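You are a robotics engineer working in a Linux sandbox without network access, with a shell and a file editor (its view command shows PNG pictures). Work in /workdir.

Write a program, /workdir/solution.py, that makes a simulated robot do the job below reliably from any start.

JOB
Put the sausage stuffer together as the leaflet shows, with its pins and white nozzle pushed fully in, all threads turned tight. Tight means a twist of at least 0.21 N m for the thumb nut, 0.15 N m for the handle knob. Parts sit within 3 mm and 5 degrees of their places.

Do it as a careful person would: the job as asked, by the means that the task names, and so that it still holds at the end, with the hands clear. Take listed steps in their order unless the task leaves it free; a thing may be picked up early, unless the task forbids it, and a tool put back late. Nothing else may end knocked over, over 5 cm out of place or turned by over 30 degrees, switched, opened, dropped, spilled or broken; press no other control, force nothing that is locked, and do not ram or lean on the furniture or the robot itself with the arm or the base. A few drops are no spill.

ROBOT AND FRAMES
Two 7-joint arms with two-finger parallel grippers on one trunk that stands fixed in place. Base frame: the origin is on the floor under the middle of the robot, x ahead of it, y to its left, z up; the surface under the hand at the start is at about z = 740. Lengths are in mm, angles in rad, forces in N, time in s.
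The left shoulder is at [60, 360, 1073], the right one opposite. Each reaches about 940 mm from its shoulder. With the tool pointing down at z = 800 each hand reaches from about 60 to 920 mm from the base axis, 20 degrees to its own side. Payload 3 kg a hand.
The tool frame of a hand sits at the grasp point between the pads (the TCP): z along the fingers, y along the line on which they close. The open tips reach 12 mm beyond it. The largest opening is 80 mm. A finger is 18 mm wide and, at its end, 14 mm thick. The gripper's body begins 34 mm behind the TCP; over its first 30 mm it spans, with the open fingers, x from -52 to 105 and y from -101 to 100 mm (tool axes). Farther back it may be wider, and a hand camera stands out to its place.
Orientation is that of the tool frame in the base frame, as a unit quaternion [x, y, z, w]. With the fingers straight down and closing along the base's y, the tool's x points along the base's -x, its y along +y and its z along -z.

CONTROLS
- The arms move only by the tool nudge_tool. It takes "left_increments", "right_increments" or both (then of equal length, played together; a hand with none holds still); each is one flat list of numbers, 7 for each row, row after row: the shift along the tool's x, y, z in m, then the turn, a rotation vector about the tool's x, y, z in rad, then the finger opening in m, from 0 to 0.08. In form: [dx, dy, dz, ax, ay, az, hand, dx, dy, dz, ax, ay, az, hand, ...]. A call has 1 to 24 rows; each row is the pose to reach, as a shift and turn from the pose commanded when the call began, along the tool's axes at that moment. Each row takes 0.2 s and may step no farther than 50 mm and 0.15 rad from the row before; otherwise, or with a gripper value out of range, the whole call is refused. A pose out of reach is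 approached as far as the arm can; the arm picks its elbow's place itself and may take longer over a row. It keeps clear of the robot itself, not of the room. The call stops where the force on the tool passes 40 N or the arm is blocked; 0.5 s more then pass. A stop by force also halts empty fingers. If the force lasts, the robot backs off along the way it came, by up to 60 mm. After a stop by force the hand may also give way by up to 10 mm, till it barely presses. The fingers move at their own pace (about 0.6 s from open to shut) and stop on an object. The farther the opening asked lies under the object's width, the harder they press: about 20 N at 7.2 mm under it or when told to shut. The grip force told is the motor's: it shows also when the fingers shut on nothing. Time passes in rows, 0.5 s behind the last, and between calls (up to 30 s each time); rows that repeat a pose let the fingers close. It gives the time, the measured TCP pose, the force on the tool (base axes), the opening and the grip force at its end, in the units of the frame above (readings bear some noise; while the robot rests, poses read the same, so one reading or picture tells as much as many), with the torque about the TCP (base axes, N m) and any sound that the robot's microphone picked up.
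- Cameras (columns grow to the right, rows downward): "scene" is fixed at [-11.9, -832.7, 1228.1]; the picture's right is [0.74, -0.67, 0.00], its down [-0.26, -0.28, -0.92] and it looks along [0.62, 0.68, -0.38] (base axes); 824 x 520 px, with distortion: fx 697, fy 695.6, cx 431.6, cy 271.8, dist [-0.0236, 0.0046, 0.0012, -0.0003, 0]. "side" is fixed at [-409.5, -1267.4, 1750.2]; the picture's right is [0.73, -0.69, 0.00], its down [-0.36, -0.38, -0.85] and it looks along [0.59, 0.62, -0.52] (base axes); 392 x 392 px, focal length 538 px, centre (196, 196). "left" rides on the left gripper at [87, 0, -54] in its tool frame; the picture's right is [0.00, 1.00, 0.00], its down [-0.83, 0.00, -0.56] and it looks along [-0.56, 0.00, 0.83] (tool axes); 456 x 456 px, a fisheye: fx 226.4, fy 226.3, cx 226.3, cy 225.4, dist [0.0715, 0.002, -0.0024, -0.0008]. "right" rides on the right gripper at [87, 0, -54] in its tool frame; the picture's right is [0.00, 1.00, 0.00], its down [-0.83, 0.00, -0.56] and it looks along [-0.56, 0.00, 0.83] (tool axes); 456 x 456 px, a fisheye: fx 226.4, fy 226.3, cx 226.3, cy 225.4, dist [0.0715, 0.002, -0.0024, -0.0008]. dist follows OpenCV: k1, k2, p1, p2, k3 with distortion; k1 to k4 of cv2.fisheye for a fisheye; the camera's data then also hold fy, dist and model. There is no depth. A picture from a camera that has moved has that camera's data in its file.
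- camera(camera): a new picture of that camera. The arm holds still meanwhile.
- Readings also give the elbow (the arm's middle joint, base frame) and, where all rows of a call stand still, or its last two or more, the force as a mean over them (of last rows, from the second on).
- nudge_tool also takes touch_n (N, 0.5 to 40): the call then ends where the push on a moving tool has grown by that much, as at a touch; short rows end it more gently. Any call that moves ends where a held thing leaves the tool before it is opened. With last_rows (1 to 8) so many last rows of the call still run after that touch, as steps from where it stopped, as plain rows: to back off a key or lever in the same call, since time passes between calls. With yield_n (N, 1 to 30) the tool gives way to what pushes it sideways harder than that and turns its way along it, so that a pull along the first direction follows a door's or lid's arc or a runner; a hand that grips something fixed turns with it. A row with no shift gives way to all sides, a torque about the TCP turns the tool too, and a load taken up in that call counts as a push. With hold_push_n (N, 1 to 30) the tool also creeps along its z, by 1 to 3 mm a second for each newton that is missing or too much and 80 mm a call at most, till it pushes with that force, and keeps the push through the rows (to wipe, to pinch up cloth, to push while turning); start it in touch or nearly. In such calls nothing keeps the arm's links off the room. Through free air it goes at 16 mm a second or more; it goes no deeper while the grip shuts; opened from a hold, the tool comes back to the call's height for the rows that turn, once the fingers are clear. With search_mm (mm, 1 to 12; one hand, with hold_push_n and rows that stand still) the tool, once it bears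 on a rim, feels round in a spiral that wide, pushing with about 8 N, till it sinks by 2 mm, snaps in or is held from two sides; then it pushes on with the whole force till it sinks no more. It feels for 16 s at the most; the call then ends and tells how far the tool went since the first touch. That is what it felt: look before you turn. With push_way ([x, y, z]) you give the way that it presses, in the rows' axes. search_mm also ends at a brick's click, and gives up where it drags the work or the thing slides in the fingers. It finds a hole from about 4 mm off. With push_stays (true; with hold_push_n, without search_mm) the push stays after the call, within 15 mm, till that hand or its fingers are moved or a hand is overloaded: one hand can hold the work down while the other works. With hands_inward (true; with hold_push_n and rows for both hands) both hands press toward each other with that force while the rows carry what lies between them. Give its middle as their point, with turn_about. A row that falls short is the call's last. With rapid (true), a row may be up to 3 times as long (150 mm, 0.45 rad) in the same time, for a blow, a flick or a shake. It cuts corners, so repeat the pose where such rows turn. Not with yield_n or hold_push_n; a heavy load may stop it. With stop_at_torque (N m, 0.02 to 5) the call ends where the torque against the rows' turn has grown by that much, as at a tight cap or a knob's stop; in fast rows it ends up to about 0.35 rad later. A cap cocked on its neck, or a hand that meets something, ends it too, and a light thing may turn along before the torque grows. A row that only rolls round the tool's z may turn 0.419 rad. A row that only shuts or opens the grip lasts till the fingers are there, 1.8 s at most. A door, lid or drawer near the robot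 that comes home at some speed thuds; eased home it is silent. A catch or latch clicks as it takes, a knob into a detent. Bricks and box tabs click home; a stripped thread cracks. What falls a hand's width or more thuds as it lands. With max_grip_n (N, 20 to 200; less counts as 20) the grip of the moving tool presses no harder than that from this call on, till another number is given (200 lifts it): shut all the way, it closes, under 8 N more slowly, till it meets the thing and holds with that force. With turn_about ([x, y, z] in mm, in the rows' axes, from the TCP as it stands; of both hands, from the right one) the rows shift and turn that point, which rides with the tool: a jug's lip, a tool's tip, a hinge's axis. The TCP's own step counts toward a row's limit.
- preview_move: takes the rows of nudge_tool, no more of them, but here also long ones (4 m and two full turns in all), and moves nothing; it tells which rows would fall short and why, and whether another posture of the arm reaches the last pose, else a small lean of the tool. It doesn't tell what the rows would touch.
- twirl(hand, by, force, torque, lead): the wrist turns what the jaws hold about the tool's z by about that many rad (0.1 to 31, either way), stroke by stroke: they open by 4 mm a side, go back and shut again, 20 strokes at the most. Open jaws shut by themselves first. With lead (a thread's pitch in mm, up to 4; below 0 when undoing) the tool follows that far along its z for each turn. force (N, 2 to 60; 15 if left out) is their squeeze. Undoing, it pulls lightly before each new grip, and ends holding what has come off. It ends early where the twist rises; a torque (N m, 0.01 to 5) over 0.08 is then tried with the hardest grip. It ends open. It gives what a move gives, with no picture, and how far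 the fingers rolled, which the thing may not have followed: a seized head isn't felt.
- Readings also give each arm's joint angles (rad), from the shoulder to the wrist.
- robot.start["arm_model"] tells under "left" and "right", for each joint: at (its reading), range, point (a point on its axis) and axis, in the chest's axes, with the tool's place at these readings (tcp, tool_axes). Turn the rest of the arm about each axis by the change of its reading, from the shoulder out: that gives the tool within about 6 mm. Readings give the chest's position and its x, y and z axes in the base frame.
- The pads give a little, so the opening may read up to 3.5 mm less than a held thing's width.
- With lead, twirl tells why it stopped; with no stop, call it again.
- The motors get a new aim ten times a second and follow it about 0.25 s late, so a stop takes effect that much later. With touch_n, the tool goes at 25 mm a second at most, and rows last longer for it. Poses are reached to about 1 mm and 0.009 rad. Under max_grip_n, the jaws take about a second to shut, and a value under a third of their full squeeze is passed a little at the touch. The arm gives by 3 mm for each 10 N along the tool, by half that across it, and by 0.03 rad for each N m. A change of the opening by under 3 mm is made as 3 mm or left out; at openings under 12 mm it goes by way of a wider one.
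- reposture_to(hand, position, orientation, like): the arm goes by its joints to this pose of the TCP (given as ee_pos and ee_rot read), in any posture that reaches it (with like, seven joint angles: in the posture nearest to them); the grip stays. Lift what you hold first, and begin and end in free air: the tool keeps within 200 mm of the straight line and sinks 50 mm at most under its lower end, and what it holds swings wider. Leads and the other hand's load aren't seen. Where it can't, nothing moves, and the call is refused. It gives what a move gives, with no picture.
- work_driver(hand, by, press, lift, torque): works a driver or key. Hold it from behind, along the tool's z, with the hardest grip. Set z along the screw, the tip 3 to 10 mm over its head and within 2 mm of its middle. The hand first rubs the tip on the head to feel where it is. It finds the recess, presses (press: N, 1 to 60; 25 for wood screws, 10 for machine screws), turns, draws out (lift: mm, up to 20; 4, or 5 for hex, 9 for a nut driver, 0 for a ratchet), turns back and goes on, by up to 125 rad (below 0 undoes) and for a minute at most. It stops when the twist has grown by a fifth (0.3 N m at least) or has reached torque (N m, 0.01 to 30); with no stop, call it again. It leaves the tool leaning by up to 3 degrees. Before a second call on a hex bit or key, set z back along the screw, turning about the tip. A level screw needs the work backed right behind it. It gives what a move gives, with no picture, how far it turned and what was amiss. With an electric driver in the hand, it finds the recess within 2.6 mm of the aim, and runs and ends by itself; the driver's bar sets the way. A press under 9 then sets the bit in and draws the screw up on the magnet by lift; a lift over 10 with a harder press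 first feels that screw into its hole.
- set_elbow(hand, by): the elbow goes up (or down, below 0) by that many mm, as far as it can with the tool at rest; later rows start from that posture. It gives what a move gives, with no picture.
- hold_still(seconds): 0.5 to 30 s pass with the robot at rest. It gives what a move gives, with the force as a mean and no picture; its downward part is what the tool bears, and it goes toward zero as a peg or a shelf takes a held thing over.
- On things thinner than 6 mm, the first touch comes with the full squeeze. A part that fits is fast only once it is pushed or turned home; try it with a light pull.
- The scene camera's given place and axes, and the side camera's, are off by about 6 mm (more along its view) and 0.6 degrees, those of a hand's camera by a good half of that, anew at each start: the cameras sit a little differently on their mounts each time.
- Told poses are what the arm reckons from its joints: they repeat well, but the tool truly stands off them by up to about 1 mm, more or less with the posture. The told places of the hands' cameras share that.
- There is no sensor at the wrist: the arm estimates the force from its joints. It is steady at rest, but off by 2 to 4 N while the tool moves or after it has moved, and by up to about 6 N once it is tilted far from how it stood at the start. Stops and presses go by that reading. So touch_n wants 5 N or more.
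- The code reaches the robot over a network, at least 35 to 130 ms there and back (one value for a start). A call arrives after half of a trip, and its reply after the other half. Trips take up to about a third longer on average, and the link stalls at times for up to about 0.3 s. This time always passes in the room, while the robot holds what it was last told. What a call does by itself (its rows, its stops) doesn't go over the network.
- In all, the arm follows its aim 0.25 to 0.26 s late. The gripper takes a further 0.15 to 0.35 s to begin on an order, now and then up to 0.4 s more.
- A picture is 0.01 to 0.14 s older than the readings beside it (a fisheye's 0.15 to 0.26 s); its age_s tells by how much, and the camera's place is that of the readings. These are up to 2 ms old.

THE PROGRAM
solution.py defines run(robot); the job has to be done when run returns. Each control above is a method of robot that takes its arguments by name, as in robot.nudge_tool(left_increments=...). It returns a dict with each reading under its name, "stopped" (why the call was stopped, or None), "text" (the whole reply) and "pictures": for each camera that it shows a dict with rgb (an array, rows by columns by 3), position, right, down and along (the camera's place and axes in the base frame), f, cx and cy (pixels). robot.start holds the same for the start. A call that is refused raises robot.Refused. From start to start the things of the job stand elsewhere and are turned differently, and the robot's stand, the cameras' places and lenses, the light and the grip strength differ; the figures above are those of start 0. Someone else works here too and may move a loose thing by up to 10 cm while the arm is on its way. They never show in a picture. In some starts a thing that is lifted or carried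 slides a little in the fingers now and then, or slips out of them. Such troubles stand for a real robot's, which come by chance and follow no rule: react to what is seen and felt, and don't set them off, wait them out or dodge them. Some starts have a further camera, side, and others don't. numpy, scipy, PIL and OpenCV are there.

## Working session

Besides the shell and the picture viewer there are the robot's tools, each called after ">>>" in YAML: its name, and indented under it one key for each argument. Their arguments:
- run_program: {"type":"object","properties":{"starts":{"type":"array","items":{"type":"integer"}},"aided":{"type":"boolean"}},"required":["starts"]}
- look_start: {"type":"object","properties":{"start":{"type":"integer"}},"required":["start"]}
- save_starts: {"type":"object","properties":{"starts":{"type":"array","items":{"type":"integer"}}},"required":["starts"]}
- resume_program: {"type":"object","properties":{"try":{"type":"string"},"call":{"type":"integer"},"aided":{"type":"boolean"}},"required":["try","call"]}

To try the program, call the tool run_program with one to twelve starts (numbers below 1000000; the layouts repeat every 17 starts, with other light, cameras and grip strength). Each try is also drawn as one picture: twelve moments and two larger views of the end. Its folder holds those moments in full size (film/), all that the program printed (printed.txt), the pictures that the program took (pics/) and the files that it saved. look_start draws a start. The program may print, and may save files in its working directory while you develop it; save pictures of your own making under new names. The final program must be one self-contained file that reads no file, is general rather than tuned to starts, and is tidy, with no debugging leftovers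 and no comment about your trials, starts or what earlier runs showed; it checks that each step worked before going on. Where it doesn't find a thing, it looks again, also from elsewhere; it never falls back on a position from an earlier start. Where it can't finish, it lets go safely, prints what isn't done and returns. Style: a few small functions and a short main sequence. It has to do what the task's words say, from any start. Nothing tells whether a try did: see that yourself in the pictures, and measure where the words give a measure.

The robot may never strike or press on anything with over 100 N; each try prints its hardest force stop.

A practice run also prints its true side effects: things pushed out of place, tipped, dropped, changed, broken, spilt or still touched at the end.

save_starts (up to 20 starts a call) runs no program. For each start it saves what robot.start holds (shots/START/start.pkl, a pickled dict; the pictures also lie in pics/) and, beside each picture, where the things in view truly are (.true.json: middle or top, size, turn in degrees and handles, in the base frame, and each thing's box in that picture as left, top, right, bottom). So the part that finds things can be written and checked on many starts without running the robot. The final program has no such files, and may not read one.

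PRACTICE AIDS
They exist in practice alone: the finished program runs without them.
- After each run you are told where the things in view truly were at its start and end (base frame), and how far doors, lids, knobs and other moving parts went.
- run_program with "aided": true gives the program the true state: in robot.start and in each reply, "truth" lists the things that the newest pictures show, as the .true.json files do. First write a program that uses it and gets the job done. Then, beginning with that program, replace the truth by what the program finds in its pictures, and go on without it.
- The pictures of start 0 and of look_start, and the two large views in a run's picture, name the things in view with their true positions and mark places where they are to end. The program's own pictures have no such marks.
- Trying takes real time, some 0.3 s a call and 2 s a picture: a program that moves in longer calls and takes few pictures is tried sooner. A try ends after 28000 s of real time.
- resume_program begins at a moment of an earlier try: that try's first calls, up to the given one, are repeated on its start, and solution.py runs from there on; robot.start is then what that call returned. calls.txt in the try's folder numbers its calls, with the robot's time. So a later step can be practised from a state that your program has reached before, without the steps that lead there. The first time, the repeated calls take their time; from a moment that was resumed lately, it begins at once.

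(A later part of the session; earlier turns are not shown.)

```bash
cd /workdir; cat src/a_shapes.py src/b_arm.py
```

```text
"""Puts the sausage stuffer together in the order of its leaflet. Lengths in mm, angles in degrees."""
import collections
import copy
import functools
import itertools

import cv2
import numpy as np
from scipy.spatial.transform import Rotation

TABLE = 740.0
UP = np.array([0.0, 0.0, 1.0])


class Trouble(Exception):
    """A step did not work."""


# ---------------------------------------------------------------- frames and shapes

def pose(at=(0, 0, 0), yaw=0.0, pitch=0.0, roll=0.0):
    T = np.eye(4)
    T[:3, :3] = Rotation.from_euler("ZYX", [yaw, pitch, roll], degrees=True).as_matrix()
    T[:3, 3] = at
    return T


def twist(v):
    """The pose of a shift and a rotation vector in rad."""
    T = np.eye(4)
    T[:3, :3] = cv2.Rodrigues(np.array(v[3:], float))[0]
    T[:3, 3] = v[:3]
    return T


def untwist(T):
    return np.r_[T[:3, 3], Rotation.from_matrix(T[:3, :3]).as_rotvec()]


def shifted(T, by):
    return twist([*by, 0, 0, 0]) @ T


def apply(T, points):
    return np.asarray(points, float) @ T[:3, :3].T + T[:3, 3]


def unit(v):
    return v / (np.linalg.norm(v, axis=-1, keepdims=True) + 1e-12)


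def across(v, axis):
    """The direction of the part of v that is square to a unit axis."""
    return unit(v - (v @ axis) * axis)


def heading(v):
    return np.degrees(np.arctan2(v[1], v[0]))


def wrap(angle):
    return (angle + 180) % 360 - 180


inv, norm = np.linalg.inv, np.linalg.norm


class Box:
    """A block, its edges rounded by the bevel. One without thickness is just an outline; one that is not seen
    is only an obstacle."""

    def __init__(self, x, y, z, frame=np.eye(4), seen=True, paint=None, bevel=0.0):
        low, high = np.array([x, y, z], float).T
        self.frame, self.half = frame @ pose((low + high) / 2), np.abs(high - low) / 2
        self.seen, self.paint, self.bevel = seen, paint, bevel

    @functools.cache
    def frame_lines(self, step):
        """Points along the twelve edges, with the way along the edge and the way out of it."""
        rows = []
        for axis, s, t in itertools.product(np.flatnonzero(self.half), (-1, 1), (-1, 1)):
            n, along, out = int(2 * self.half[axis] / step + 1.4), np.eye(3)[axis], np.roll([0, s, t], axis)
            rows += [((out + k * along) * (self.half - self.bevel), along, out) for k in (2 * np.arange(n) + 1) / n - 1]
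        return np.array(rows).swapaxes(0, 1)

    def edges(self, eye, step):
        points, along, out = self.frame_lines(step)
        grazing = out if eye is None or not self.bevel else unit(np.cross(along, points - eye))
        is_rim = np.abs((np.sign(grazing) * out).sum(1)) == 2
        keep = is_rim | (self.bevel < 2.5)
        return (points + self.bevel * out * np.where(is_rim[:, None], np.abs(grazing), 0.7))[keep], along[keep]

    def span(self, eye, rays):
        """Where rays from the eye go in and come out."""
        core = self.half - 0.2 - 0.31 * self.bevel
        a, b = (-core - eye) / rays, (core - eye) / rays
        return np.minimum(a, b).max(1), np.maximum(a, b).min(1)

    def excess(self, points):
        return np.abs(points) - self.half


class Round:
    """A cylinder or a cone along z. One without height is just a circle."""

    def __init__(self, radius, z, at=(0, 0), frame=np.eye(4), seen=True, paint=None):
        self.radii = np.broadcast_to(np.array(radius, float), 2)
        self.frame, self.seen, self.paint = frame @ pose((*at, (z[0] + z[1]) / 2)), seen, paint
        self.half = np.array([self.radii.max(), self.radii.max(), (z[1] - z[0]) / 2])

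    def edges(self, eye, step):
        h, n = self.half[2], max(int(2 * np.pi * self.half[0] / step + 0.4), 12)
        c, s = np.cos(np.arange(n) * 2 * np.pi / n), np.sin(np.arange(n) * 2 * np.pi / n)
        ends = list(zip(self.radii, (-h, h)))[:2 if h else 1]
        points = [np.stack([r * c, r * s, np.full(n, z)], 1) for r, z in ends]
        tangents = [np.stack([-s, c, 0 * c], 1)] * len(ends)
        eye = np.array([0, 1e4, 0]) if eye is None else eye
        for side in (-1, 1) if h else ():
            radius = self.radii.mean() + np.diff(self.radii)[0] * eye[2] / (2 * h)
            a = np.arctan2(eye[1], eye[0]) + side * np.arccos(np.clip(radius / (np.hypot(*eye[:2]) + 1e-6), -1, 1))
            low, high = (np.array([r * np.cos(a), r * np.sin(a), z]) for r, z in ends)
            n = int(2 * h / step + 1.4)
            points.append(low + np.outer((np.arange(n) + 0.5) / n, high - low))
            tangents.append(np.tile(unit(high - low), (n, 1)))
        return np.vstack(points), np.vstack(tangents)

    def span(self, eye, rays):
        h, r, flat = self.half[2] - 0.2, self.radii.min() - 0.2, (rays[:, :2] ** 2).sum(1)
        a, b, middle = (-h - eye[2]) / rays[:, 2], (h - eye[2]) / rays[:, 2], -rays[:, :2] @ eye[:2] / flat
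        square = middle ** 2 - (eye[:2] @ eye[:2] - r * r) / flat
        root = np.sign(square) * np.sqrt(np.abs(square))
        return np.maximum(np.minimum(a, b), middle - root), np.minimum(np.maximum(a, b), middle + root)

    def excess(self, points):
        radius = np.interp(points[:, 2], [-self.half[2], self.half[2]], self.radii)
        return np.stack([np.hypot(points[:, 0], points[:, 1]) - radius, np.abs(points[:, 2]) - self.half[2]], 1)


class Model:
    """Shapes that are joined rigidly."""

    def __init__(self, *shapes):
        self.shapes, self.paints = shapes, [s.paint for s in shapes if s.paint]
        self.solids = [(inv(s.frame), s) for s in shapes if s.half.min() > 0]
        self.cloud = np.vstack([apply(s.frame, s.edges(None, 7)[0]) for _, s in self.solids])
        self.middle, self.half = (self.cloud.min(0) + self.cloud.max(0)) / 2, np.ptp(self.cloud, axis=0) / 2
        self.radius = norm(self.cloud - self.middle, axis=1).max()

    def outline(self, eye, step):
        edges = [(s.frame, *s.edges((eye - s.frame[:3, 3]) @ s.frame[:3, :3], step)) for s in self.shapes if s.seen]
        return np.vstack([apply(T, p) for T, p, _ in edges]), np.vstack([t @ T[:3, :3].T for T, _, t in edges])

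    def hides(self, eye, points):
        hidden = np.zeros(len(points), bool)
        for T, shape in self.solids:
            near, far = shape.span(apply(T, eye), (points - eye) @ T[:3, :3].T + 1e-9)
            hidden |= (near < far) & (near < 1) & (far > 0)
        return hidden

    def distance(self, points):
        excesses = [shape.excess(apply(T, points)) for T, shape in self.solids]
        return np.min([norm(np.maximum(e, 0), axis=1) + np.minimum(e.max(1), 0) for e in excesses], 0)

    @functools.cache
    def painting(self, paint):
        """Points inside a paint, and points round it that are clear of the model."""
        painted = Model(*(s for s in self.shapes if s.paint == paint))
        points = painted.middle + (painted.half + 14) * np.random.default_rng(0).uniform(-1, 1, (30000, 3))
        depth = painted.distance(points)
        return points[depth < -0.5][:50], points[(depth < 14) & (self.distance(points) > 4)][:2000]

    def probes(self, T):
        """The main paint with those points at pose T, less the ones that lie over or under the model."""
        inside, around = self.painting(self.paints[0])
        return self.paints[0], apply(T, inside), apply(T, around[~self.hides(1e5 * T[2, :3], around - 300 * T[2, :3])][:100])

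    def gap(self, other, T, most):
        """How near another model, at pose T in this one's frame, comes; up to most."""
        if norm(apply(T, other.middle) - self.middle) < self.radius + other.radius + most:
            for model, points in ((self, apply(T, other.cloud)), (other, apply(inv(T), self.cloud))):
                points = points[(np.abs(points - model.middle) < model.half + most).all(1)]
                most = min(most, model.distance(points).min()) if len(points) else most
        return most


LYING = pose(roll=90)
LEANING = pose((0, -96, 0), roll=-28)


def base_shapes():
    yield from (Box((-125, 125), (-78, 70), (0, 16), paint="red", bevel=3), Round(48.9, (16, 24.2)), Round(45.85, (24.2, 24.2)),
                Round(3.2, (16, 45), (67.4, 50)))
    for side in (-1, 1):
        x = 88 * side
        yield from (Box((x - 16.8, x + 16.8), (-12.8, 12.8), (16, 56)), Box((x - 10.55, x + 10.55), (-7.55, 7.55), (56, 56)),
                    Box((15.4 * side, 21.2 * side), (-67, -55), (16, 44)))
        yield from (Round(3.5, (y, y), (x, 40.5), LYING) for y in (-12.8, 12.8))


def nozzle_model(tip, paint):
    return Model(*(Round(r, z, paint=paint) for r, z in ((9.8, (0, 25)), (15.3, (25, 31)), ((11.2, tip), (31, 115)))))


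MODELS = {
    "base": Model(*base_shapes()),
    "holder": Model(Box((-80, 80), (-62.5, 12.5), (0, 6), seen=False), Box((-80, 80), (12.5, 62.5), (0, 30), paint="wood"),
                    *(Box((x, x + 8), (-53, -12), (6, 26), seen=False) for x in (-50, 27))),
    "leaflet": Model(Box((-210, 210), (0, 2), (3, 300), LEANING), Box((-210, 210), (0, 2), (3, 150), LEANING, False, "paper"),
                     Box((-130, 130), (-60, 97), (0, 3), seen=False), Box((-130, 130), (0, 45), (0, 170), seen=False)),
    "yellow nozzle": nozzle_model(5.3, "yellow"),
    "white nozzle": nozzle_model(8.5, "white"),
    "column": Model(Box((-10, 10), (-7, 7), (0, 150), paint="steel"), Round(3.7, (150, 176))),
    "pin": Model(Box((-9, 9), (-8, 8), (4, 30), paint="blue", bevel=2), Round(2.9, (-29.2, 4), paint="steel")),
    "barrel": Model(Round(43, (0, 115)), Round(38, (100, 115), seen=False, paint="black"), Round(40.1, (115, 115)),
                    Round(14.5, (41, 72), (0, 24.5), LYING, paint="steel"), Round(10.8, (72, 72), (0, 24.5), LYING)),
    "plunger": Model(Round(38.8, (0, 20), paint="white"), Round(7, (20, 190)), Round(3.8, (190, 219))),
    "cover": Model(Round(39, (0, 8), seen=False), Round(46, (8, 12), paint="green"), Round(15, (12, 28)), Round(7.7, (28, 28))),
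    "bar": Model(Box((-106, 106), (-16, 16), (0, 12), paint="red"), Round(8.1, (12, 12)),
                 *(Round(4.8, (12, 12), (x, 0)) for x in (-88, 88))),
    "handle": Model(Box((-50, 50), (-13, 13), (0, 16), paint="brown", bevel=0.8), Round(5, (16, 16))),
    "nut": Model(Round(9, (0, 8), seen=False), Round(15.7, (8, 21.5), paint="black")),
    "knob": Model(Round(9, (0, 8), seen=False), Round(13.8, (8, 23.3), paint="orange")),
}
# After what turn about its own axis a thing is the same again; those that are not named are round.
PERIODS = {"base": 360, "holder": 360, "leaflet": 360, "barrel": 360, "column": 180, "pin": 180, "bar": 180, "handle": 180}
LOOKALIKES = {"barrel": [pose(yaw=yaw) for yaw in range(0, 360, 5)], "pin": [pose(), pose((0, 0, 34), pitch=180)]}
ON_THE_TABLE = ["base", "leaflet", "holder", "cover", "plunger", "barrel", "bar", "pin", "pin", "knob", "handle", "nut", "nut"]
HOLDER_LOAD = [("column", pose((-50, 37.5, 6))), ("column", pose((5, 37.5, 6))), ("yellow nozzle", pose((58, 37.5, 30))),
               ("white nozzle", pose((-59, -32.5, 29.5), 90) @ LYING)]
# The ways in which a part can lie, the usual one first: how far its axis is tipped, and its turn about that axis.
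RESTS = {
    "yellow nozzle": [(0, 0), (96.8, 0)], "white nozzle": [(94.6, 0), (0, 0)], "column": [(0, 0), (90, 0), (90, 90)],
    "pin": [(90, 0), (180, 0)], "barrel": [(0, 0), (180, 0), (90, 65), (90, -65)], "plunger": [(0, 0), (100, 0)],
    "cover": [(0, 0), (180, 0), (153, 0)], "bar": [(0, 0), (90, 0)], "handle": [(0, 0), (90, 0)],
    "nut": [(0, 0), (90, 0), (180, 0)], "knob": [(0, 0), (90, 0), (180, 0)],
}


def rests(kind):
    """These ways as poses on the table, with the thing's middle over the origin."""
    model, turns = MODELS[kind], [pose(roll=tip) @ pose(yaw=spin) for tip, spin in RESTS.get(kind, [(0, 0)])]
    return [shifted(T, [0, -apply(T, model.middle * UP)[1], TABLE - apply(T, model.cloud)[:, 2].min()]) for T in turns]


def turnings(kind, rest, step):
    """A rest in all its different turns on the table."""
    period = PERIODS.get(kind, 1) if abs(rest[2, 2]) > 0.99 else 360
    return [pose(yaw=yaw) @ rest for yaw in range(0, period, step)]


def gripper_shapes(opening):
    yield from (Box((-22, 22), (-101, 101), (-62, -34)), Box((-31, 31), (-103, 103), (-104, -62)))
    for side in (-1, 1):
        y = side * opening / 2
        yield from (Box((-9, 9), (y, y + 14 * side), (-8, 12)), Box((-11, 11), (y + 4 * side, y + 27 * side), (-34, -8)))


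@functools.cache
def hand_model(opening):
    """The gripper with its back block, the wrist, the camera and the camera's stalk."""
    return Model(*gripper_shapes(opening), Box((-52, -22), (-17, 17), (-83, -45)), Round(50, (-260, -104)),
                 Box((-35, 35), (-95, 95), (-145, -104)), Box((-13, 13), (-13, 13), (-26, -2), pose((87, 0, -54), pitch=-34)),
                 Box((0, 66), (-6, 6), (-6, 6), pose((26, 0, -96), pitch=-25)))


class Thing:
    """A part or an obstacle. Its place is given in the frame of what it sits on, or of the room. The ideal is the
    place on the base that it is meant to take; gripped is its place in the fingers when it was taken, or last slid."""

    def __init__(self, kind, place, on=None):
        self.kind, self.model, self.place, self.on = kind, MODELS.get(kind), place, on
        self.ideal = self.gripped = None

    @property
    def pose(self):
        return self.place if self.on is None else self.on.pose @ self.place

    def put(self, T, on=None):
        self.place, self.on = T if on is None else inv(on.pose) @ T, on

    def rides(self, other):
        return self is other or self.on is other or (isinstance(self.on, Thing) and self.on.rides(other))


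# ---------------------------------------------------------------- arms

DOWN = pose(pitch=180)
HOMES = {"left": (680, 330, 1250), "right": (560, -570, 1100)}
SHELF = np.array([540, 1300])  # y and z from which on the shelf on the left wall may be met


def tool_pose(at, yaw=0.0, tilt=0.0):
    """The fingers point down and by the tilt towards the yaw; the camera rides behind them."""
    return pose(at, yaw, -tilt) @ DOWN


def upright(T):
    """The same pose without its tilt."""
    lean = unit(np.cross(-UP, T[:3, 2])) * np.arccos(np.clip(-T[2, 2], -1, 1))
    return tool_pose(T[:3, 3], heading(-(twist([0, 0, 0, *-lean]) @ T)[:3, 0]))


class Arm:
    def __init__(self, robot, side):
        self.robot, self.side, self.sign = robot, side, 1 if side == "left" else -1
        self.shoulder = np.add(robot.start["chest position"], robot.start["arm_model"][side]["point"][0])
        self.home, self.mount, self.opening = tool_pose(HOMES[side]), np.zeros(6), 80.0
        self.read(robot.start)

    def read(self, reply):
        self.reply = reply
        self.pose = twist([*reply[self.side + "_ee_pos"], *Rotation.from_quat(reply[self.side + "_ee_rot"]).as_rotvec()])
        self.width, self.twist = reply[self.side + "_gripper_width"], -self.pose[:3, 2] @ reply[self.side + "_moment"]
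        return reply

    def nudge(self, poses, openings=None, **options):
        """One call through these poses. Returns why it stopped, if it did."""
        rows = []
        for T, opening in zip(poses, openings or [self.opening] * len(poses)):
            step = untwist(inv(self.pose) @ T)
            rows += [*step[:3] / 1000, *step[3:], opening / 1000]
            self.opening = opening
        return self.read(self.robot.nudge_tool(**{self.side + "_increments": [float(v) for v in rows]}, **options))["stopped"]

    def joints(self, T):
        """About where the wrist and the elbow are at this pose, and how far the hand is rolled from mid-range."""
        flange = T[:3, 3] - 207 * T[:3, 2]
        out = across(flange - self.shoulder, T[:3, 2])
        wrist = flange - 88 * out
        line = wrist - self.shoulder
        along = (327 ** 2 - 393 ** 2 + line @ line) / (2 * norm(line))
        above = across(-T[:3, 2], unit(line)) * np.sqrt(max(327 ** 2 - along ** 2, 0))
        roll = wrap(heading([-out @ T[:3, 0], -out @ T[:3, 1]]) + 45 * self.sign)
        return wrist, self.shoulder + along * unit(line) + above, roll

    def forearm(self, T):
        wrist, elbow, _ = self.joints(T)
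        return wrist + np.outer(np.linspace(0, 1, 9), elbow - wrist)

    def strain(self, T):
        """0 at ease; from 1 on the pose is out of reach."""
        wrist, elbow, roll = self.joints(T)
        stretch, to_shelf = norm(wrist - self.shoulder), min(norm(np.maximum(SHELF - wrist[1:], 0)), SHELF[0] + 15 - elbow[1])
        return max((stretch - 600) / 108, (400 - stretch) / 110, (abs(roll) - 110) / 40, (-self.sign * T[1, 3] - 200) / 100,
                   (175 - to_shelf) / 35, 0)

    def effort(self, T):
        strain = self.strain(T)
        return 6 * strain ** 2 + (self.joints(T)[2] / 300) ** 2 if strain < 1 else np.inf

    def within_reach(self, T):
        """The pose, drawn towards the shoulder if it is too far off."""
        while norm(self.joints(T)[0] - self.shoulder) > 705 and norm(T[:2, 3] - self.shoulder[:2]) > 300:
            T = shifted(T, 10 * unit((self.shoulder - T[:3, 3]) * [1, 1, 0]))
        return T

    def line(self, start, end, step=40.0):
        """Poses from start to end, the hand rolling the way that its joint allows."""
        ends = []
        for T in (start, end):
            lean, yaw = untwist(T @ inv(upright(T)))[3:], heading(-upright(T)[:3, 0])
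            middle = heading(T[:3, 3] - self.shoulder) - 45 * self.sign + self.joints(T)[2]
            ends.append(np.r_[T[:3, 3], lean, np.radians(middle + wrap(yaw - middle))])
        change = ends[1] - ends[0]
        n = max(int(np.ceil(max(norm(change[:3]) / step, norm(change[3:]) / 0.125) - 1e-6)), 1)
        return [twist(v[:6]) @ twist([0, 0, 0, 0, 0, v[6]]) @ DOWN for v in ends[0] + np.outer(np.arange(1, n + 1) / n, change)]

    def follow(self, *waypoints, step=40.0, **options):
        """Goes through the waypoints. Returns why it stopped, if it did."""
        poses = [T for a, b in zip((self.pose, *waypoints), waypoints) for T in self.line(a, b, step)]
        for first in range(0, len(poses), 20):
            stretch = self.line(self.pose, poses[first], 48) + poses[first + 1:first + 20]
            stopped = self.nudge(stretch, **options)
            miss = untwist(inv(self.pose) @ stretch[-1])
            if stopped or norm(miss[:3]) > 25 or norm(miss[3:]) > 0.12:
                return stopped or "it cannot get there"

    def move(self, *waypoints, step=25.0):
        """A move on which nothing should be met."""
        stopped = self.follow(*waypoints, step=step)
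        if stopped:
            raise Trouble("the %s arm stopped: %s" % (self.side, stopped))

    def feel(self, goal, way, force=7):
        """Goes slowly till the goal or a touch. Returns how far the goal still is, against the way."""
        stopped = self.follow(goal, step=10, touch_n=force)
        if stopped and "left the tool" in stopped:
            raise Trouble("the %s arm stopped: %s" % (self.side, stopped))
        return (self.pose - goal)[:3, 3] @ way

    def settle(self, T, within=0.3):
        """Takes out what is left of the error after a move through free air."""
        for _ in range(3):
            error = untwist(inv(self.pose) @ T)
            if norm(error[:3]) < within and norm(error[3:]) < within / 80:
                break
            self.move(T)

    def wound_up(self):
        """Whether the upper arm has drifted round, so that the elbow no longer keeps on top."""
        return abs(self.reply[self.side + "_joint angles"][2]) > 0.7

    def unwind(self):
        self.read(self.robot.reposture_to(hand=self.side, position=self.pose[:3, 3].tolist(), like=[0, 0, 0, 2.1, 0, 1, 0],
                                          orientation=Rotation.from_matrix(self.pose[:3, :3]).as_quat().tolist()))

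    def jaws(self, opening):
        self.nudge([self.pose] * 3, [opening] * 3)
```

```bash
cd /workdir; cat src/c_vision.py src/d_bench.py
```

```text
# ---------------------------------------------------------------- pictures

# Mean and spread of log red / green, log green / blue and log brightness, against the grey gripper and the picture's median.
PAINTS = {
    "red": ((0.95, 0.10, -0.7), (0.35, 0.13, 0.6)), "green": ((-0.6, 0.35, -0.6), (0.25, 0.15, 0.6)),
    "blue": ((-0.5, -0.48, -0.45), (0.25, 0.2, 0.6)), "orange": ((0.55, 0.75, -0.3), (0.15, 0.3, 0.6)),
    "yellow": ((0.21, 1.15, -0.3), (0.12, 0.35, 0.6)), "brown": ((0.28, 0.23, -0.48), (0.06, 0.1, 0.3)),
    "white": ((0, 0.02, 0.35), (0.06, 0.08, 0.35)), "black": ((0, 0, -1.3), (0.09, 0.11, 0.6)),
    "paper": ((0.03, 0.04, 0.1), (0.08, 0.08, 0.5)), "steel": ((0, 0, -0.2), (0.07, 0.09, 0.9)),
    "wood": ((0.21, 0.35, -0.2), (0.04, 0.06, 0.3)),
}


class View:
    """A picture of a hand's camera, taken at rest."""

    def __init__(self, arm, picture):
        self.arm, self.tool, self.opening, self.lens = arm, arm.pose, arm.width, picture
        self.hand = Model(*gripper_shapes(arm.width))
        self.rgb = picture["rgb"].astype(np.float32)
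        axes = np.array([picture[k] for k in ("right", "down", "along")]).T
        self.told = twist([*picture["position"], *Rotation.from_matrix(axes).as_rotvec()])

    @property
    def frame(self):
        return self.told @ twist(self.arm.mount)

    def tint(self):
        tint = np.log(cv2.GaussianBlur(self.rgb, (0, 0), 0.7) + 6) @ np.float32([[1, 0, 1 / 3], [-1, 1, 1 / 3], [0, -1, 1 / 3]])
        return tint - [*np.median(tint[425:450, 150:300, :2], (0, 1)), np.median(tint[30:350, 60:400, 2])]

    def unexplained(self, things):
        """1 for the pixels that show neither the hand nor one of these things."""
        size = self.rgb.shape[0]
        mask = cv2.circle(np.zeros((size, size), np.float32), (size // 2, size // 2), int(0.56 * size), 1, -1)
        for T, model in [(self.tool, self.hand), *((t.pose, t.model) for t in things)]:
            for _, shape in model.solids:
                corners = self.project(apply(T @ shape.frame, shape.edges(None, 15)[0]))
                cv2.fillConvexPoly(mask, cv2.convexHull(corners.clip(-size, 2 * size).astype(np.int32)), 0)
        return cv2.erode(mask, np.ones((3, 3)))

    def project(self, points):
        frame = self.frame
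        q = (points - frame[:3, 3]) @ frame[:3, :3]
        r = np.hypot(q[..., 0], q[..., 1]) + 1e-9
        angle = np.arctan2(r, q[..., 2])
        bent = angle * np.polyval([*self.lens["dist"][::-1], 1], angle ** 2) / r
        return q[..., :2] * bent[..., None] * [self.lens["f"], self.lens["fy"]] + [self.lens["cx"], self.lens["cy"]]

    def sees(self, points, things):
        eye, size = self.frame[:3, 3], self.rgb.shape[0]
        px = self.project(points) - size / 2
        free = (np.abs(px).max(1) < 0.48 * size) & (np.hypot(*px.T) < 0.55 * size)
        rays = unit(points - eye)
        for T, model in [(self.tool, self.hand), *((t.pose, t.model) for t in things)]:
            middle = apply(T, model.middle) - eye
            near = free & (middle @ middle - (rays @ middle) ** 2 < (model.radius + 5) ** 2)
            if near.any():
                free[near] = ~model.hides(apply(inv(T), eye), apply(inv(T), points[near]))
        return free

    def edges(self, points, tangents, reach):
        """The strongest edge within reach pixels of each point: its place, its normal and its contrast."""
        px = self.project(points)
        along = unit(self.project(points + 0.1 * tangents) - px)
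        normal = along[:, ::-1] * [1, -1]
        s = np.arange(-np.ceil(reach) - 1, np.ceil(reach) + 1.1, 0.5)
        line = px[:, None] + s[:, None] * normal[:, None]
        profile = sum(sample(self.rgb, line + k * along[:, None], cv2.INTER_CUBIC) for k in (-1, 0, 1)) / 3
        contrast = norm(profile[:, 3:-1] - profile[:, 1:-3], axis=2)
        light = np.maximum(profile, 0) ** 2.2
        slope = norm(light[:, 2:] - light[:, :-2], axis=2)
        a, b, c = slope[:, :-2], slope[:, 1:-1], slope[:, 2:]
        contrast *= (b >= a) & (b >= c)
        best = np.argmax(contrast * np.exp(-(s[2:-2] / reach) ** 2), 1)
        a, b, c, contrast = (v[np.arange(len(px)), best] for v in (a, b, c, contrast))
        offset = s[2:-2][best] + 0.25 * np.clip((c - a) / np.maximum(2 * b - a - c, 1e-6), -1, 1)
        return px + offset[:, None] * normal, normal, contrast

    def pad_edges(self):
        """The borders of the black finger pads: points and tangents."""
        lines = [((8.4, 9.6, -4), (0, 0, 11.5)), ((-6.5, 9.1, -6.3), (13, 0, 0)), ((8.4, 3, 9.2), (0, 4, 0)), ((-9, 2, -6.3), (0, 4, 0))]
        marks = np.array([[np.add(start, (0, self.opening / 2, 0)) + k * np.array(along), along]
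                          for start, along in lines for k in np.linspace(0, 1, 8)])
        marks = np.vstack([marks, marks * [1, -1, 1]])
        return apply(self.tool, marks[:, 0]), unit(marks[:, 1]) @ self.tool[:3, :3].T

    def hits(self, points, tangents, within):
        """For each point, from 0 to 1, whether an edge runs right under it."""
        found, _, contrast = self.edges(points, tangents, 2.8 * within)
        return np.clip(contrast / 10, 0, 1) * np.exp(-(norm(found - self.project(points), axis=1) / within) ** 2)


def likeness(tint, paint):
    """How near a tint comes to the paint, from 0 to 1."""
    mean, spread = np.float32(PAINTS[paint])
    return np.exp(-0.5 * (((tint - mean) / spread) ** 2).sum(-1))


def sample(image, pixels, how=cv2.INTER_LINEAR):
    return cv2.remap(image, pixels.astype(np.float32), None, how)


FLAT = (6, 6, 0, 0, 0, 4)


def visible_outline(view, thing, things):
    """The edge points of a thing that the view shows, in the thing's frame, about two pixels apart."""
    T = thing.pose
    eye = apply(inv(T), view.frame[:3, 3])
    points, tangents = thing.model.outline(eye, max(round(norm(eye - thing.model.middle) / 55) / 2, 1))
    placed = apply(T, points)
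    keep = view.sees(placed, things) & (placed[:, 2] > TABLE + 2.5)
    return points[keep], tangents[keep] @ T[:3, :3].T


def jogged(T, v):
    """A pose shifted, and turned on the spot, along the room's axes."""
    return pose(T[:3, 3]) @ twist(v) @ shifted(T, -T[:3, 3])


def fit(views, loose, things, reaches=(4, 3, 2, 1.5, 1.2), mounts=()):
    """Moves things, and camera mounts, till the model's edges lie on the pictures' edges.

    loose gives for each thing how far it may be off: three shifts and three turns, along the tool's axes if it
    is held, along its own if it sits on something, else along the room's."""
    if not loose and not mounts:
        return
    starts = [(thing, thing.place) for thing in loose]
    spread = np.concatenate([np.r_[s[:3], np.radians(s[3:])] for s in loose.values()] + [[3, 3, 3, 0.006, 0.006, 0.006]] * len(mounts))
    x = np.concatenate([np.zeros(6 * len(loose))] + [arm.mount for arm in mounts])
    free = np.flatnonzero(spread)

    def adopt(values):
        values = values.reshape(-1, 6)
        for (thing, start), v in zip(starts, values):
            thing.place = twist(v) @ start if isinstance(thing.on, Arm) else start @ twist(v) if thing.on else jogged(start, v)
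        for arm, v in zip(mounts, values[len(starts):]):
            arm.mount = v.copy()

    def misses(values):
        adopt(values)
        return np.concatenate([((view.project(apply(thing.pose, points)) - found) * normal).sum(1)
                               for view, thing, points, found, normal, _ in marks])

    for reach in reaches:
        marks = [(view, Thing(None, pose()), view.pad_edges()[0], *view.edges(*view.pad_edges(), reach))
                 for view in views if view.arm in mounts]
        for view, thing in itertools.product(views, things):
            if any(thing.rides(other) for other in loose):
                points, tangents = visible_outline(view, thing, things)
                if len(points):
                    marks.append((view, thing, points, *view.edges(apply(thing.pose, points), tangents, reach)))
        if not marks:
            return
        strength = np.clip(np.concatenate([m[-1] for m in marks]) / 12, 0, 1) ** 2
        miss = misses(x)
        J = np.stack([(misses(x + 1e-4 * spread * (np.arange(len(x)) == i)) - miss) / 1e-4 for i in free], 1)
        step = np.zeros(len(free))
        for _ in range(8):
            weight = strength / (1 + ((miss + J @ step) / (0.35 * reach)) ** 2) ** 2
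            step = -np.linalg.solve(J.T @ (J * weight[:, None]) + np.eye(len(free)), J.T @ (weight * miss) + x[free] / spread[free])
        x[free] += step * spread[free]
        adopt(x)


def agreement(views, thing, things, within=0.9):
    """The share of the thing's outline that has an edge right under it, and how many points that rests on."""
    hit, length, count = 0, 1e-9, 0
    for view in views:
        points, tangents = visible_outline(view, thing, things)
        if len(points):
            points = apply(thing.pose, points)
            lengths = norm(view.project(points + tangents) - view.project(points), axis=1)
            lengths *= norm(apply(thing.pose, thing.model.middle) - view.frame[:3, 3])
            hit, length, count = hit + view.hits(points, tangents, within) @ lengths, length + lengths.sum(), count + len(points)
    return hit / length, count


# ---------------------------------------------------------------- finding things

CELL, LEVEL = 4.0, 8.0
TABLE_AREA = np.array([[280, -720], [1120, 480]])


def finer(grid):
    return cv2.resize(grid, None, fx=3, fy=3)


class Colours:
    """How well the paints suit the space over an area of the table, level by level, in all views together."""

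    def __init__(self, views, known, area):
        self.coarse = np.stack(np.meshgrid(*(np.arange(*ends, 3 * CELL) for ends in area.T), indexing="ij"), -1)
        self.views, self.masks, self.grid = views, [view.unexplained(known) for view in views], finer(self.coarse)
        self.layer, self.images = functools.cache(self.layer), functools.cache(self.images)

    def images(self, paint):
        return [np.dstack([likeness(view.tint, paint) * mask, mask]) for view, mask in zip(self.views, self.masks)]

    def layer(self, paint, level):
        points = np.dstack([self.coarse, np.full(self.coarse.shape[:2], TABLE + (level + 0.5) * LEVEL)])
        total = sum(sample(image, finer(view.project(points))) for view, image in zip(self.views, self.images(paint)))
        return np.pad(total[..., 0] / np.maximum(total[..., 1], 1), 80)

    def mean(self, paint, points):
        """The mean over these points, for every shift of them over the area."""
        cells, (n, m) = np.c_[np.round(points[:, :2] / CELL) + 80, (points[:, 2] - TABLE) // LEVEL].astype(int), self.grid.shape[:2]
        cells = cells[cells[:, 2] >= 0]
        return sum(self.layer(paint, level)[i:i + n, j:j + m] for i, j, level in cells) / len(cells)

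    def peaks(self, probes, T):
        """The best places for these probes, turned as in T, with their scores."""
        score = np.mean([self.mean(paint, apply(T, inside)) - self.mean(paint, apply(T, around)) for paint, inside, around in probes], 0)
        cells = np.argwhere((score == cv2.dilate(score, np.ones((9, 9)))) & (score > 0.5 * score.max()))
        return [(score[i, j], shifted(T, [*self.grid[i, j], 0])) for i, j in cells]


def guesses(group, colours, rest):
    """Poses at which the colours suit a thing in this rest, with its riders."""
    probes = [t.model.probes(rest @ inv(group[0].pose) @ t.pose) for t in group]
    turns = turnings(group[0].kind, rest, int(np.clip(700 / group[0].model.radius, 3, 10)))
    return [(score, T @ rest) for turned in turns for score, T in colours.peaks(probes, turned @ inv(rest))]


def colouring(views, thing, things, layer=0):
    """How well a paint of the thing shows where it is thought to be, and the share of it that the best view has in sight."""
    paint = thing.model.paints[layer]
    inside = apply(thing.pose, thing.model.painting(paint)[0])
    others = [t for t in things if t is not thing and t is not thing.on]
    seen = [likeness(sample(view.tint, view.project(inside)[None]), paint)[0, view.sees(inside, others)] for view in views]
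    return np.concatenate([*seen, [0]]).mean(), max(map(len, seen)) / len(inside)


def evidence(views, group, things, within=1.0):
    """How strongly the pictures' edges speak for these things being where they are thought to be."""
    share, count = np.array([agreement(views, t, things, within) for t in group]).T
    return (share - 0.2) @ count / (count.sum() + 200) ** 0.5


def try_places(thing, places, views, things, within=1.0):
    """Leaves the thing at the one of these places that suits the pictures best."""
    def rating(place):
        thing.place = place
        return evidence(views, [thing], things, within) * (0.5 + colouring(views, thing, things, -1)[0])

    thing.place = max(places, key=rating)


def find(thing, views, things, ways, area=TABLE_AREA):
    """Searches the area for a thing that rests in one of these ways, and leaves it at the best place."""
    group = [thing] + [t for t in things if t is not thing and t.rides(thing) and t.kind != "column"]
    others = [t for t in things if not t.rides(thing)]
    colours = Colours(views, others, area)
    reaches = np.geomspace(max(6, thing.model.radius / 25), 1.5, 5)

    def rated(guess, reaches=()):
        thing.put(guess[1])
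        nearest = sorted(views, key=lambda view: norm(view.frame[:2, 3] - guess[1][:2, 3]))[:4]
        fit(nearest, {thing: FLAT}, things, reaches)
        return guess[0], thing.pose, guess[0] * evidence(nearest, group, things, 1 if len(reaches) else 2)

    best = sorted((guess for rest in ways for guess in guesses(group, colours, rest)), key=lambda guess: -guess[0])
    best = [guess for guess in best[:200] if all(t.model.gap(thing.model, inv(t.pose) @ guess[1], 0) > -4 for t in others)]
    best = sorted((rated(guess) for guess in best[:50 * len(ways)] if guess[0] > 0.7 * best[0][0]), key=lambda guess: -guess[2])
    thing.put(max((rated(guess, reaches) for guess in best[:8]), key=lambda guess: guess[2], default=(0, thing.pose))[1])
    fit(views, {thing: FLAT}, things, (2, 1.5))


def find_pads(views):
    """Sets the mount of these views' camera roughly, by where the finger pads appear."""
    def hits(shift):
        views[0].arm.mount = np.r_[shift, 0.0, 0.0, 0.0]
        return sum(view.hits(*view.pad_edges(), 2).sum() for view in views[:3])

    hits(max(itertools.product(np.arange(-9, 10, 1.5), np.arange(-9, 10, 1.5), range(-12, 13, 4)), key=hits))


# ---------------------------------------------------------------- getting about

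class Bench:
    """The arms, and what is known of the things on the table."""

    def __init__(self, robot):
        self.robot, self.arms = robot, [Arm(robot, side) for side in ("right", "left")]
        self.things = [Thing(kind, pose()) for kind in ON_THE_TABLE]
        self.things += [Thing(kind, place, *self.all("holder")) for kind, place in HOLDER_LOAD]
        self.edge = self.handled = None

    def all(self, kind):
        return [t for t in self.things if t.kind == kind]

    @property
    def base(self):
        return self.things[0]

    def with_things(self, things):
        bench = copy.copy(self)
        bench.things = things
        return bench

    def seated(self, seat):
        return next((t for t in self.all(seat.kind) if t.on is self.base and norm(t.place[:3, 3] - seat.place[:3, 3]) < 15), None)

    def loose(self):
        return [t for t in self.things if t.kind in GRIPS and not t.rides(self.base)]

    def load(self, arm):
        return [t for t in self.things if t.rides(arm)]

    def room(self, arm, T, opening, ignore=(), most=30.0):
        """How far the arm at pose T, with its load, stays from the table and the things on it."""
        load = self.load(arm)
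        bodies = [(hand_model(round(arm.width if load else opening)), T)] + [(t.model, T @ inv(arm.pose) @ t.pose) for t in load if t not in ignore]
        forearm, base = arm.forearm(T), self.base
        most = min(most, forearm[:, 2].min() - 90 - TABLE, *(3 * (apply(P, model.cloud)[:, 2].min() - TABLE) for model, P in bodies))
        for thing in self.things:
            if most > 0 and thing not in load and thing not in ignore:
                back, doubt = inv(thing.pose), 0 if thing.rides(base) or thing.kind == "holder" else 5
                if norm(apply(back, forearm) - thing.model.middle, axis=1).min() < thing.model.radius + 110:
                    most = min(most, thing.model.distance(apply(back, forearm)).min() - 75)
                for model, P in bodies:
                    most = thing.model.gap(model, back @ P, most + doubt) - doubt
        return most

    def route(self, arm, goal):
        """Waypoints to the goal: straight if that is free, else over the things."""
        ends = (arm.pose, goal)
        rooms = [self.room(arm, T, arm.opening) - 2 for T in ends]
        is_far = norm(goal[:2, 3] - arm.pose[:2, 3]) > 100 and not self.load(arm)
        for height in range(int(TABLE + 300 if is_far else min(T[2, 3] for T in ends)), 1300, 40):
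            way = [shifted(T, UP * max(height - T[2, 3], 0)) for T in ends]
            span = way[1][:3, 3] - way[0][:3, 3]
            if norm(span) > 250:
                way[1:1] = upright(shifted(way[0], 0.2 * span)), upright(shifted(way[1], -0.2 * span))
            way = [*(arm.within_reach(T) for T in way), goal]
            poses = [T for a, b in zip((arm.pose, *way), way) for T in arm.line(a, b, 25)]
            if all(arm.strain(T) < 1.05 and self.room(arm, T, arm.opening) >= min(
                    22, *(room + 0.15 * norm(T[:2, 3] - end[:2, 3]) for room, end in zip(rooms, ends))) for T in poses):
                return way
        raise Trouble("no free way for the %s arm" % arm.side)

    def travel(self, arm, goal):
        arm.move(*self.route(arm, goal), step=25 if self.load(arm) else 40)

    def park(self, arm):
        if norm(arm.pose[:3, 3] - arm.home[:3, 3]) > 20:
            self.travel(arm, arm.home)
        if arm.wound_up():
            arm.unwind()

    def turn_to(self, arm, opening):
        """Gives this arm the table to itself."""
        for other in self.arms:
            if other is not arm or arm.wound_up():
                self.park(other)
        arm.opening = opening

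    def look(self, arm):
        arm.read(self.robot.hold_still(seconds=0.6))
        return View(arm, self.robot.camera(camera=arm.side)["pictures"][arm.side])

    def look_from(self, arm, T):
        self.travel(arm, T)
        return self.look(arm)

    def look_from_above(self, arm, T, height):
        poses = [arm.within_reach(shifted(P, UP * h)) for P in (upright(T), T) for h in range(height, 400, 30)]
        return self.look_from(arm, next((P for P in poses if arm.strain(P) < 1 and self.room(arm, P, arm.opening) > 25), poses[-1]))
```

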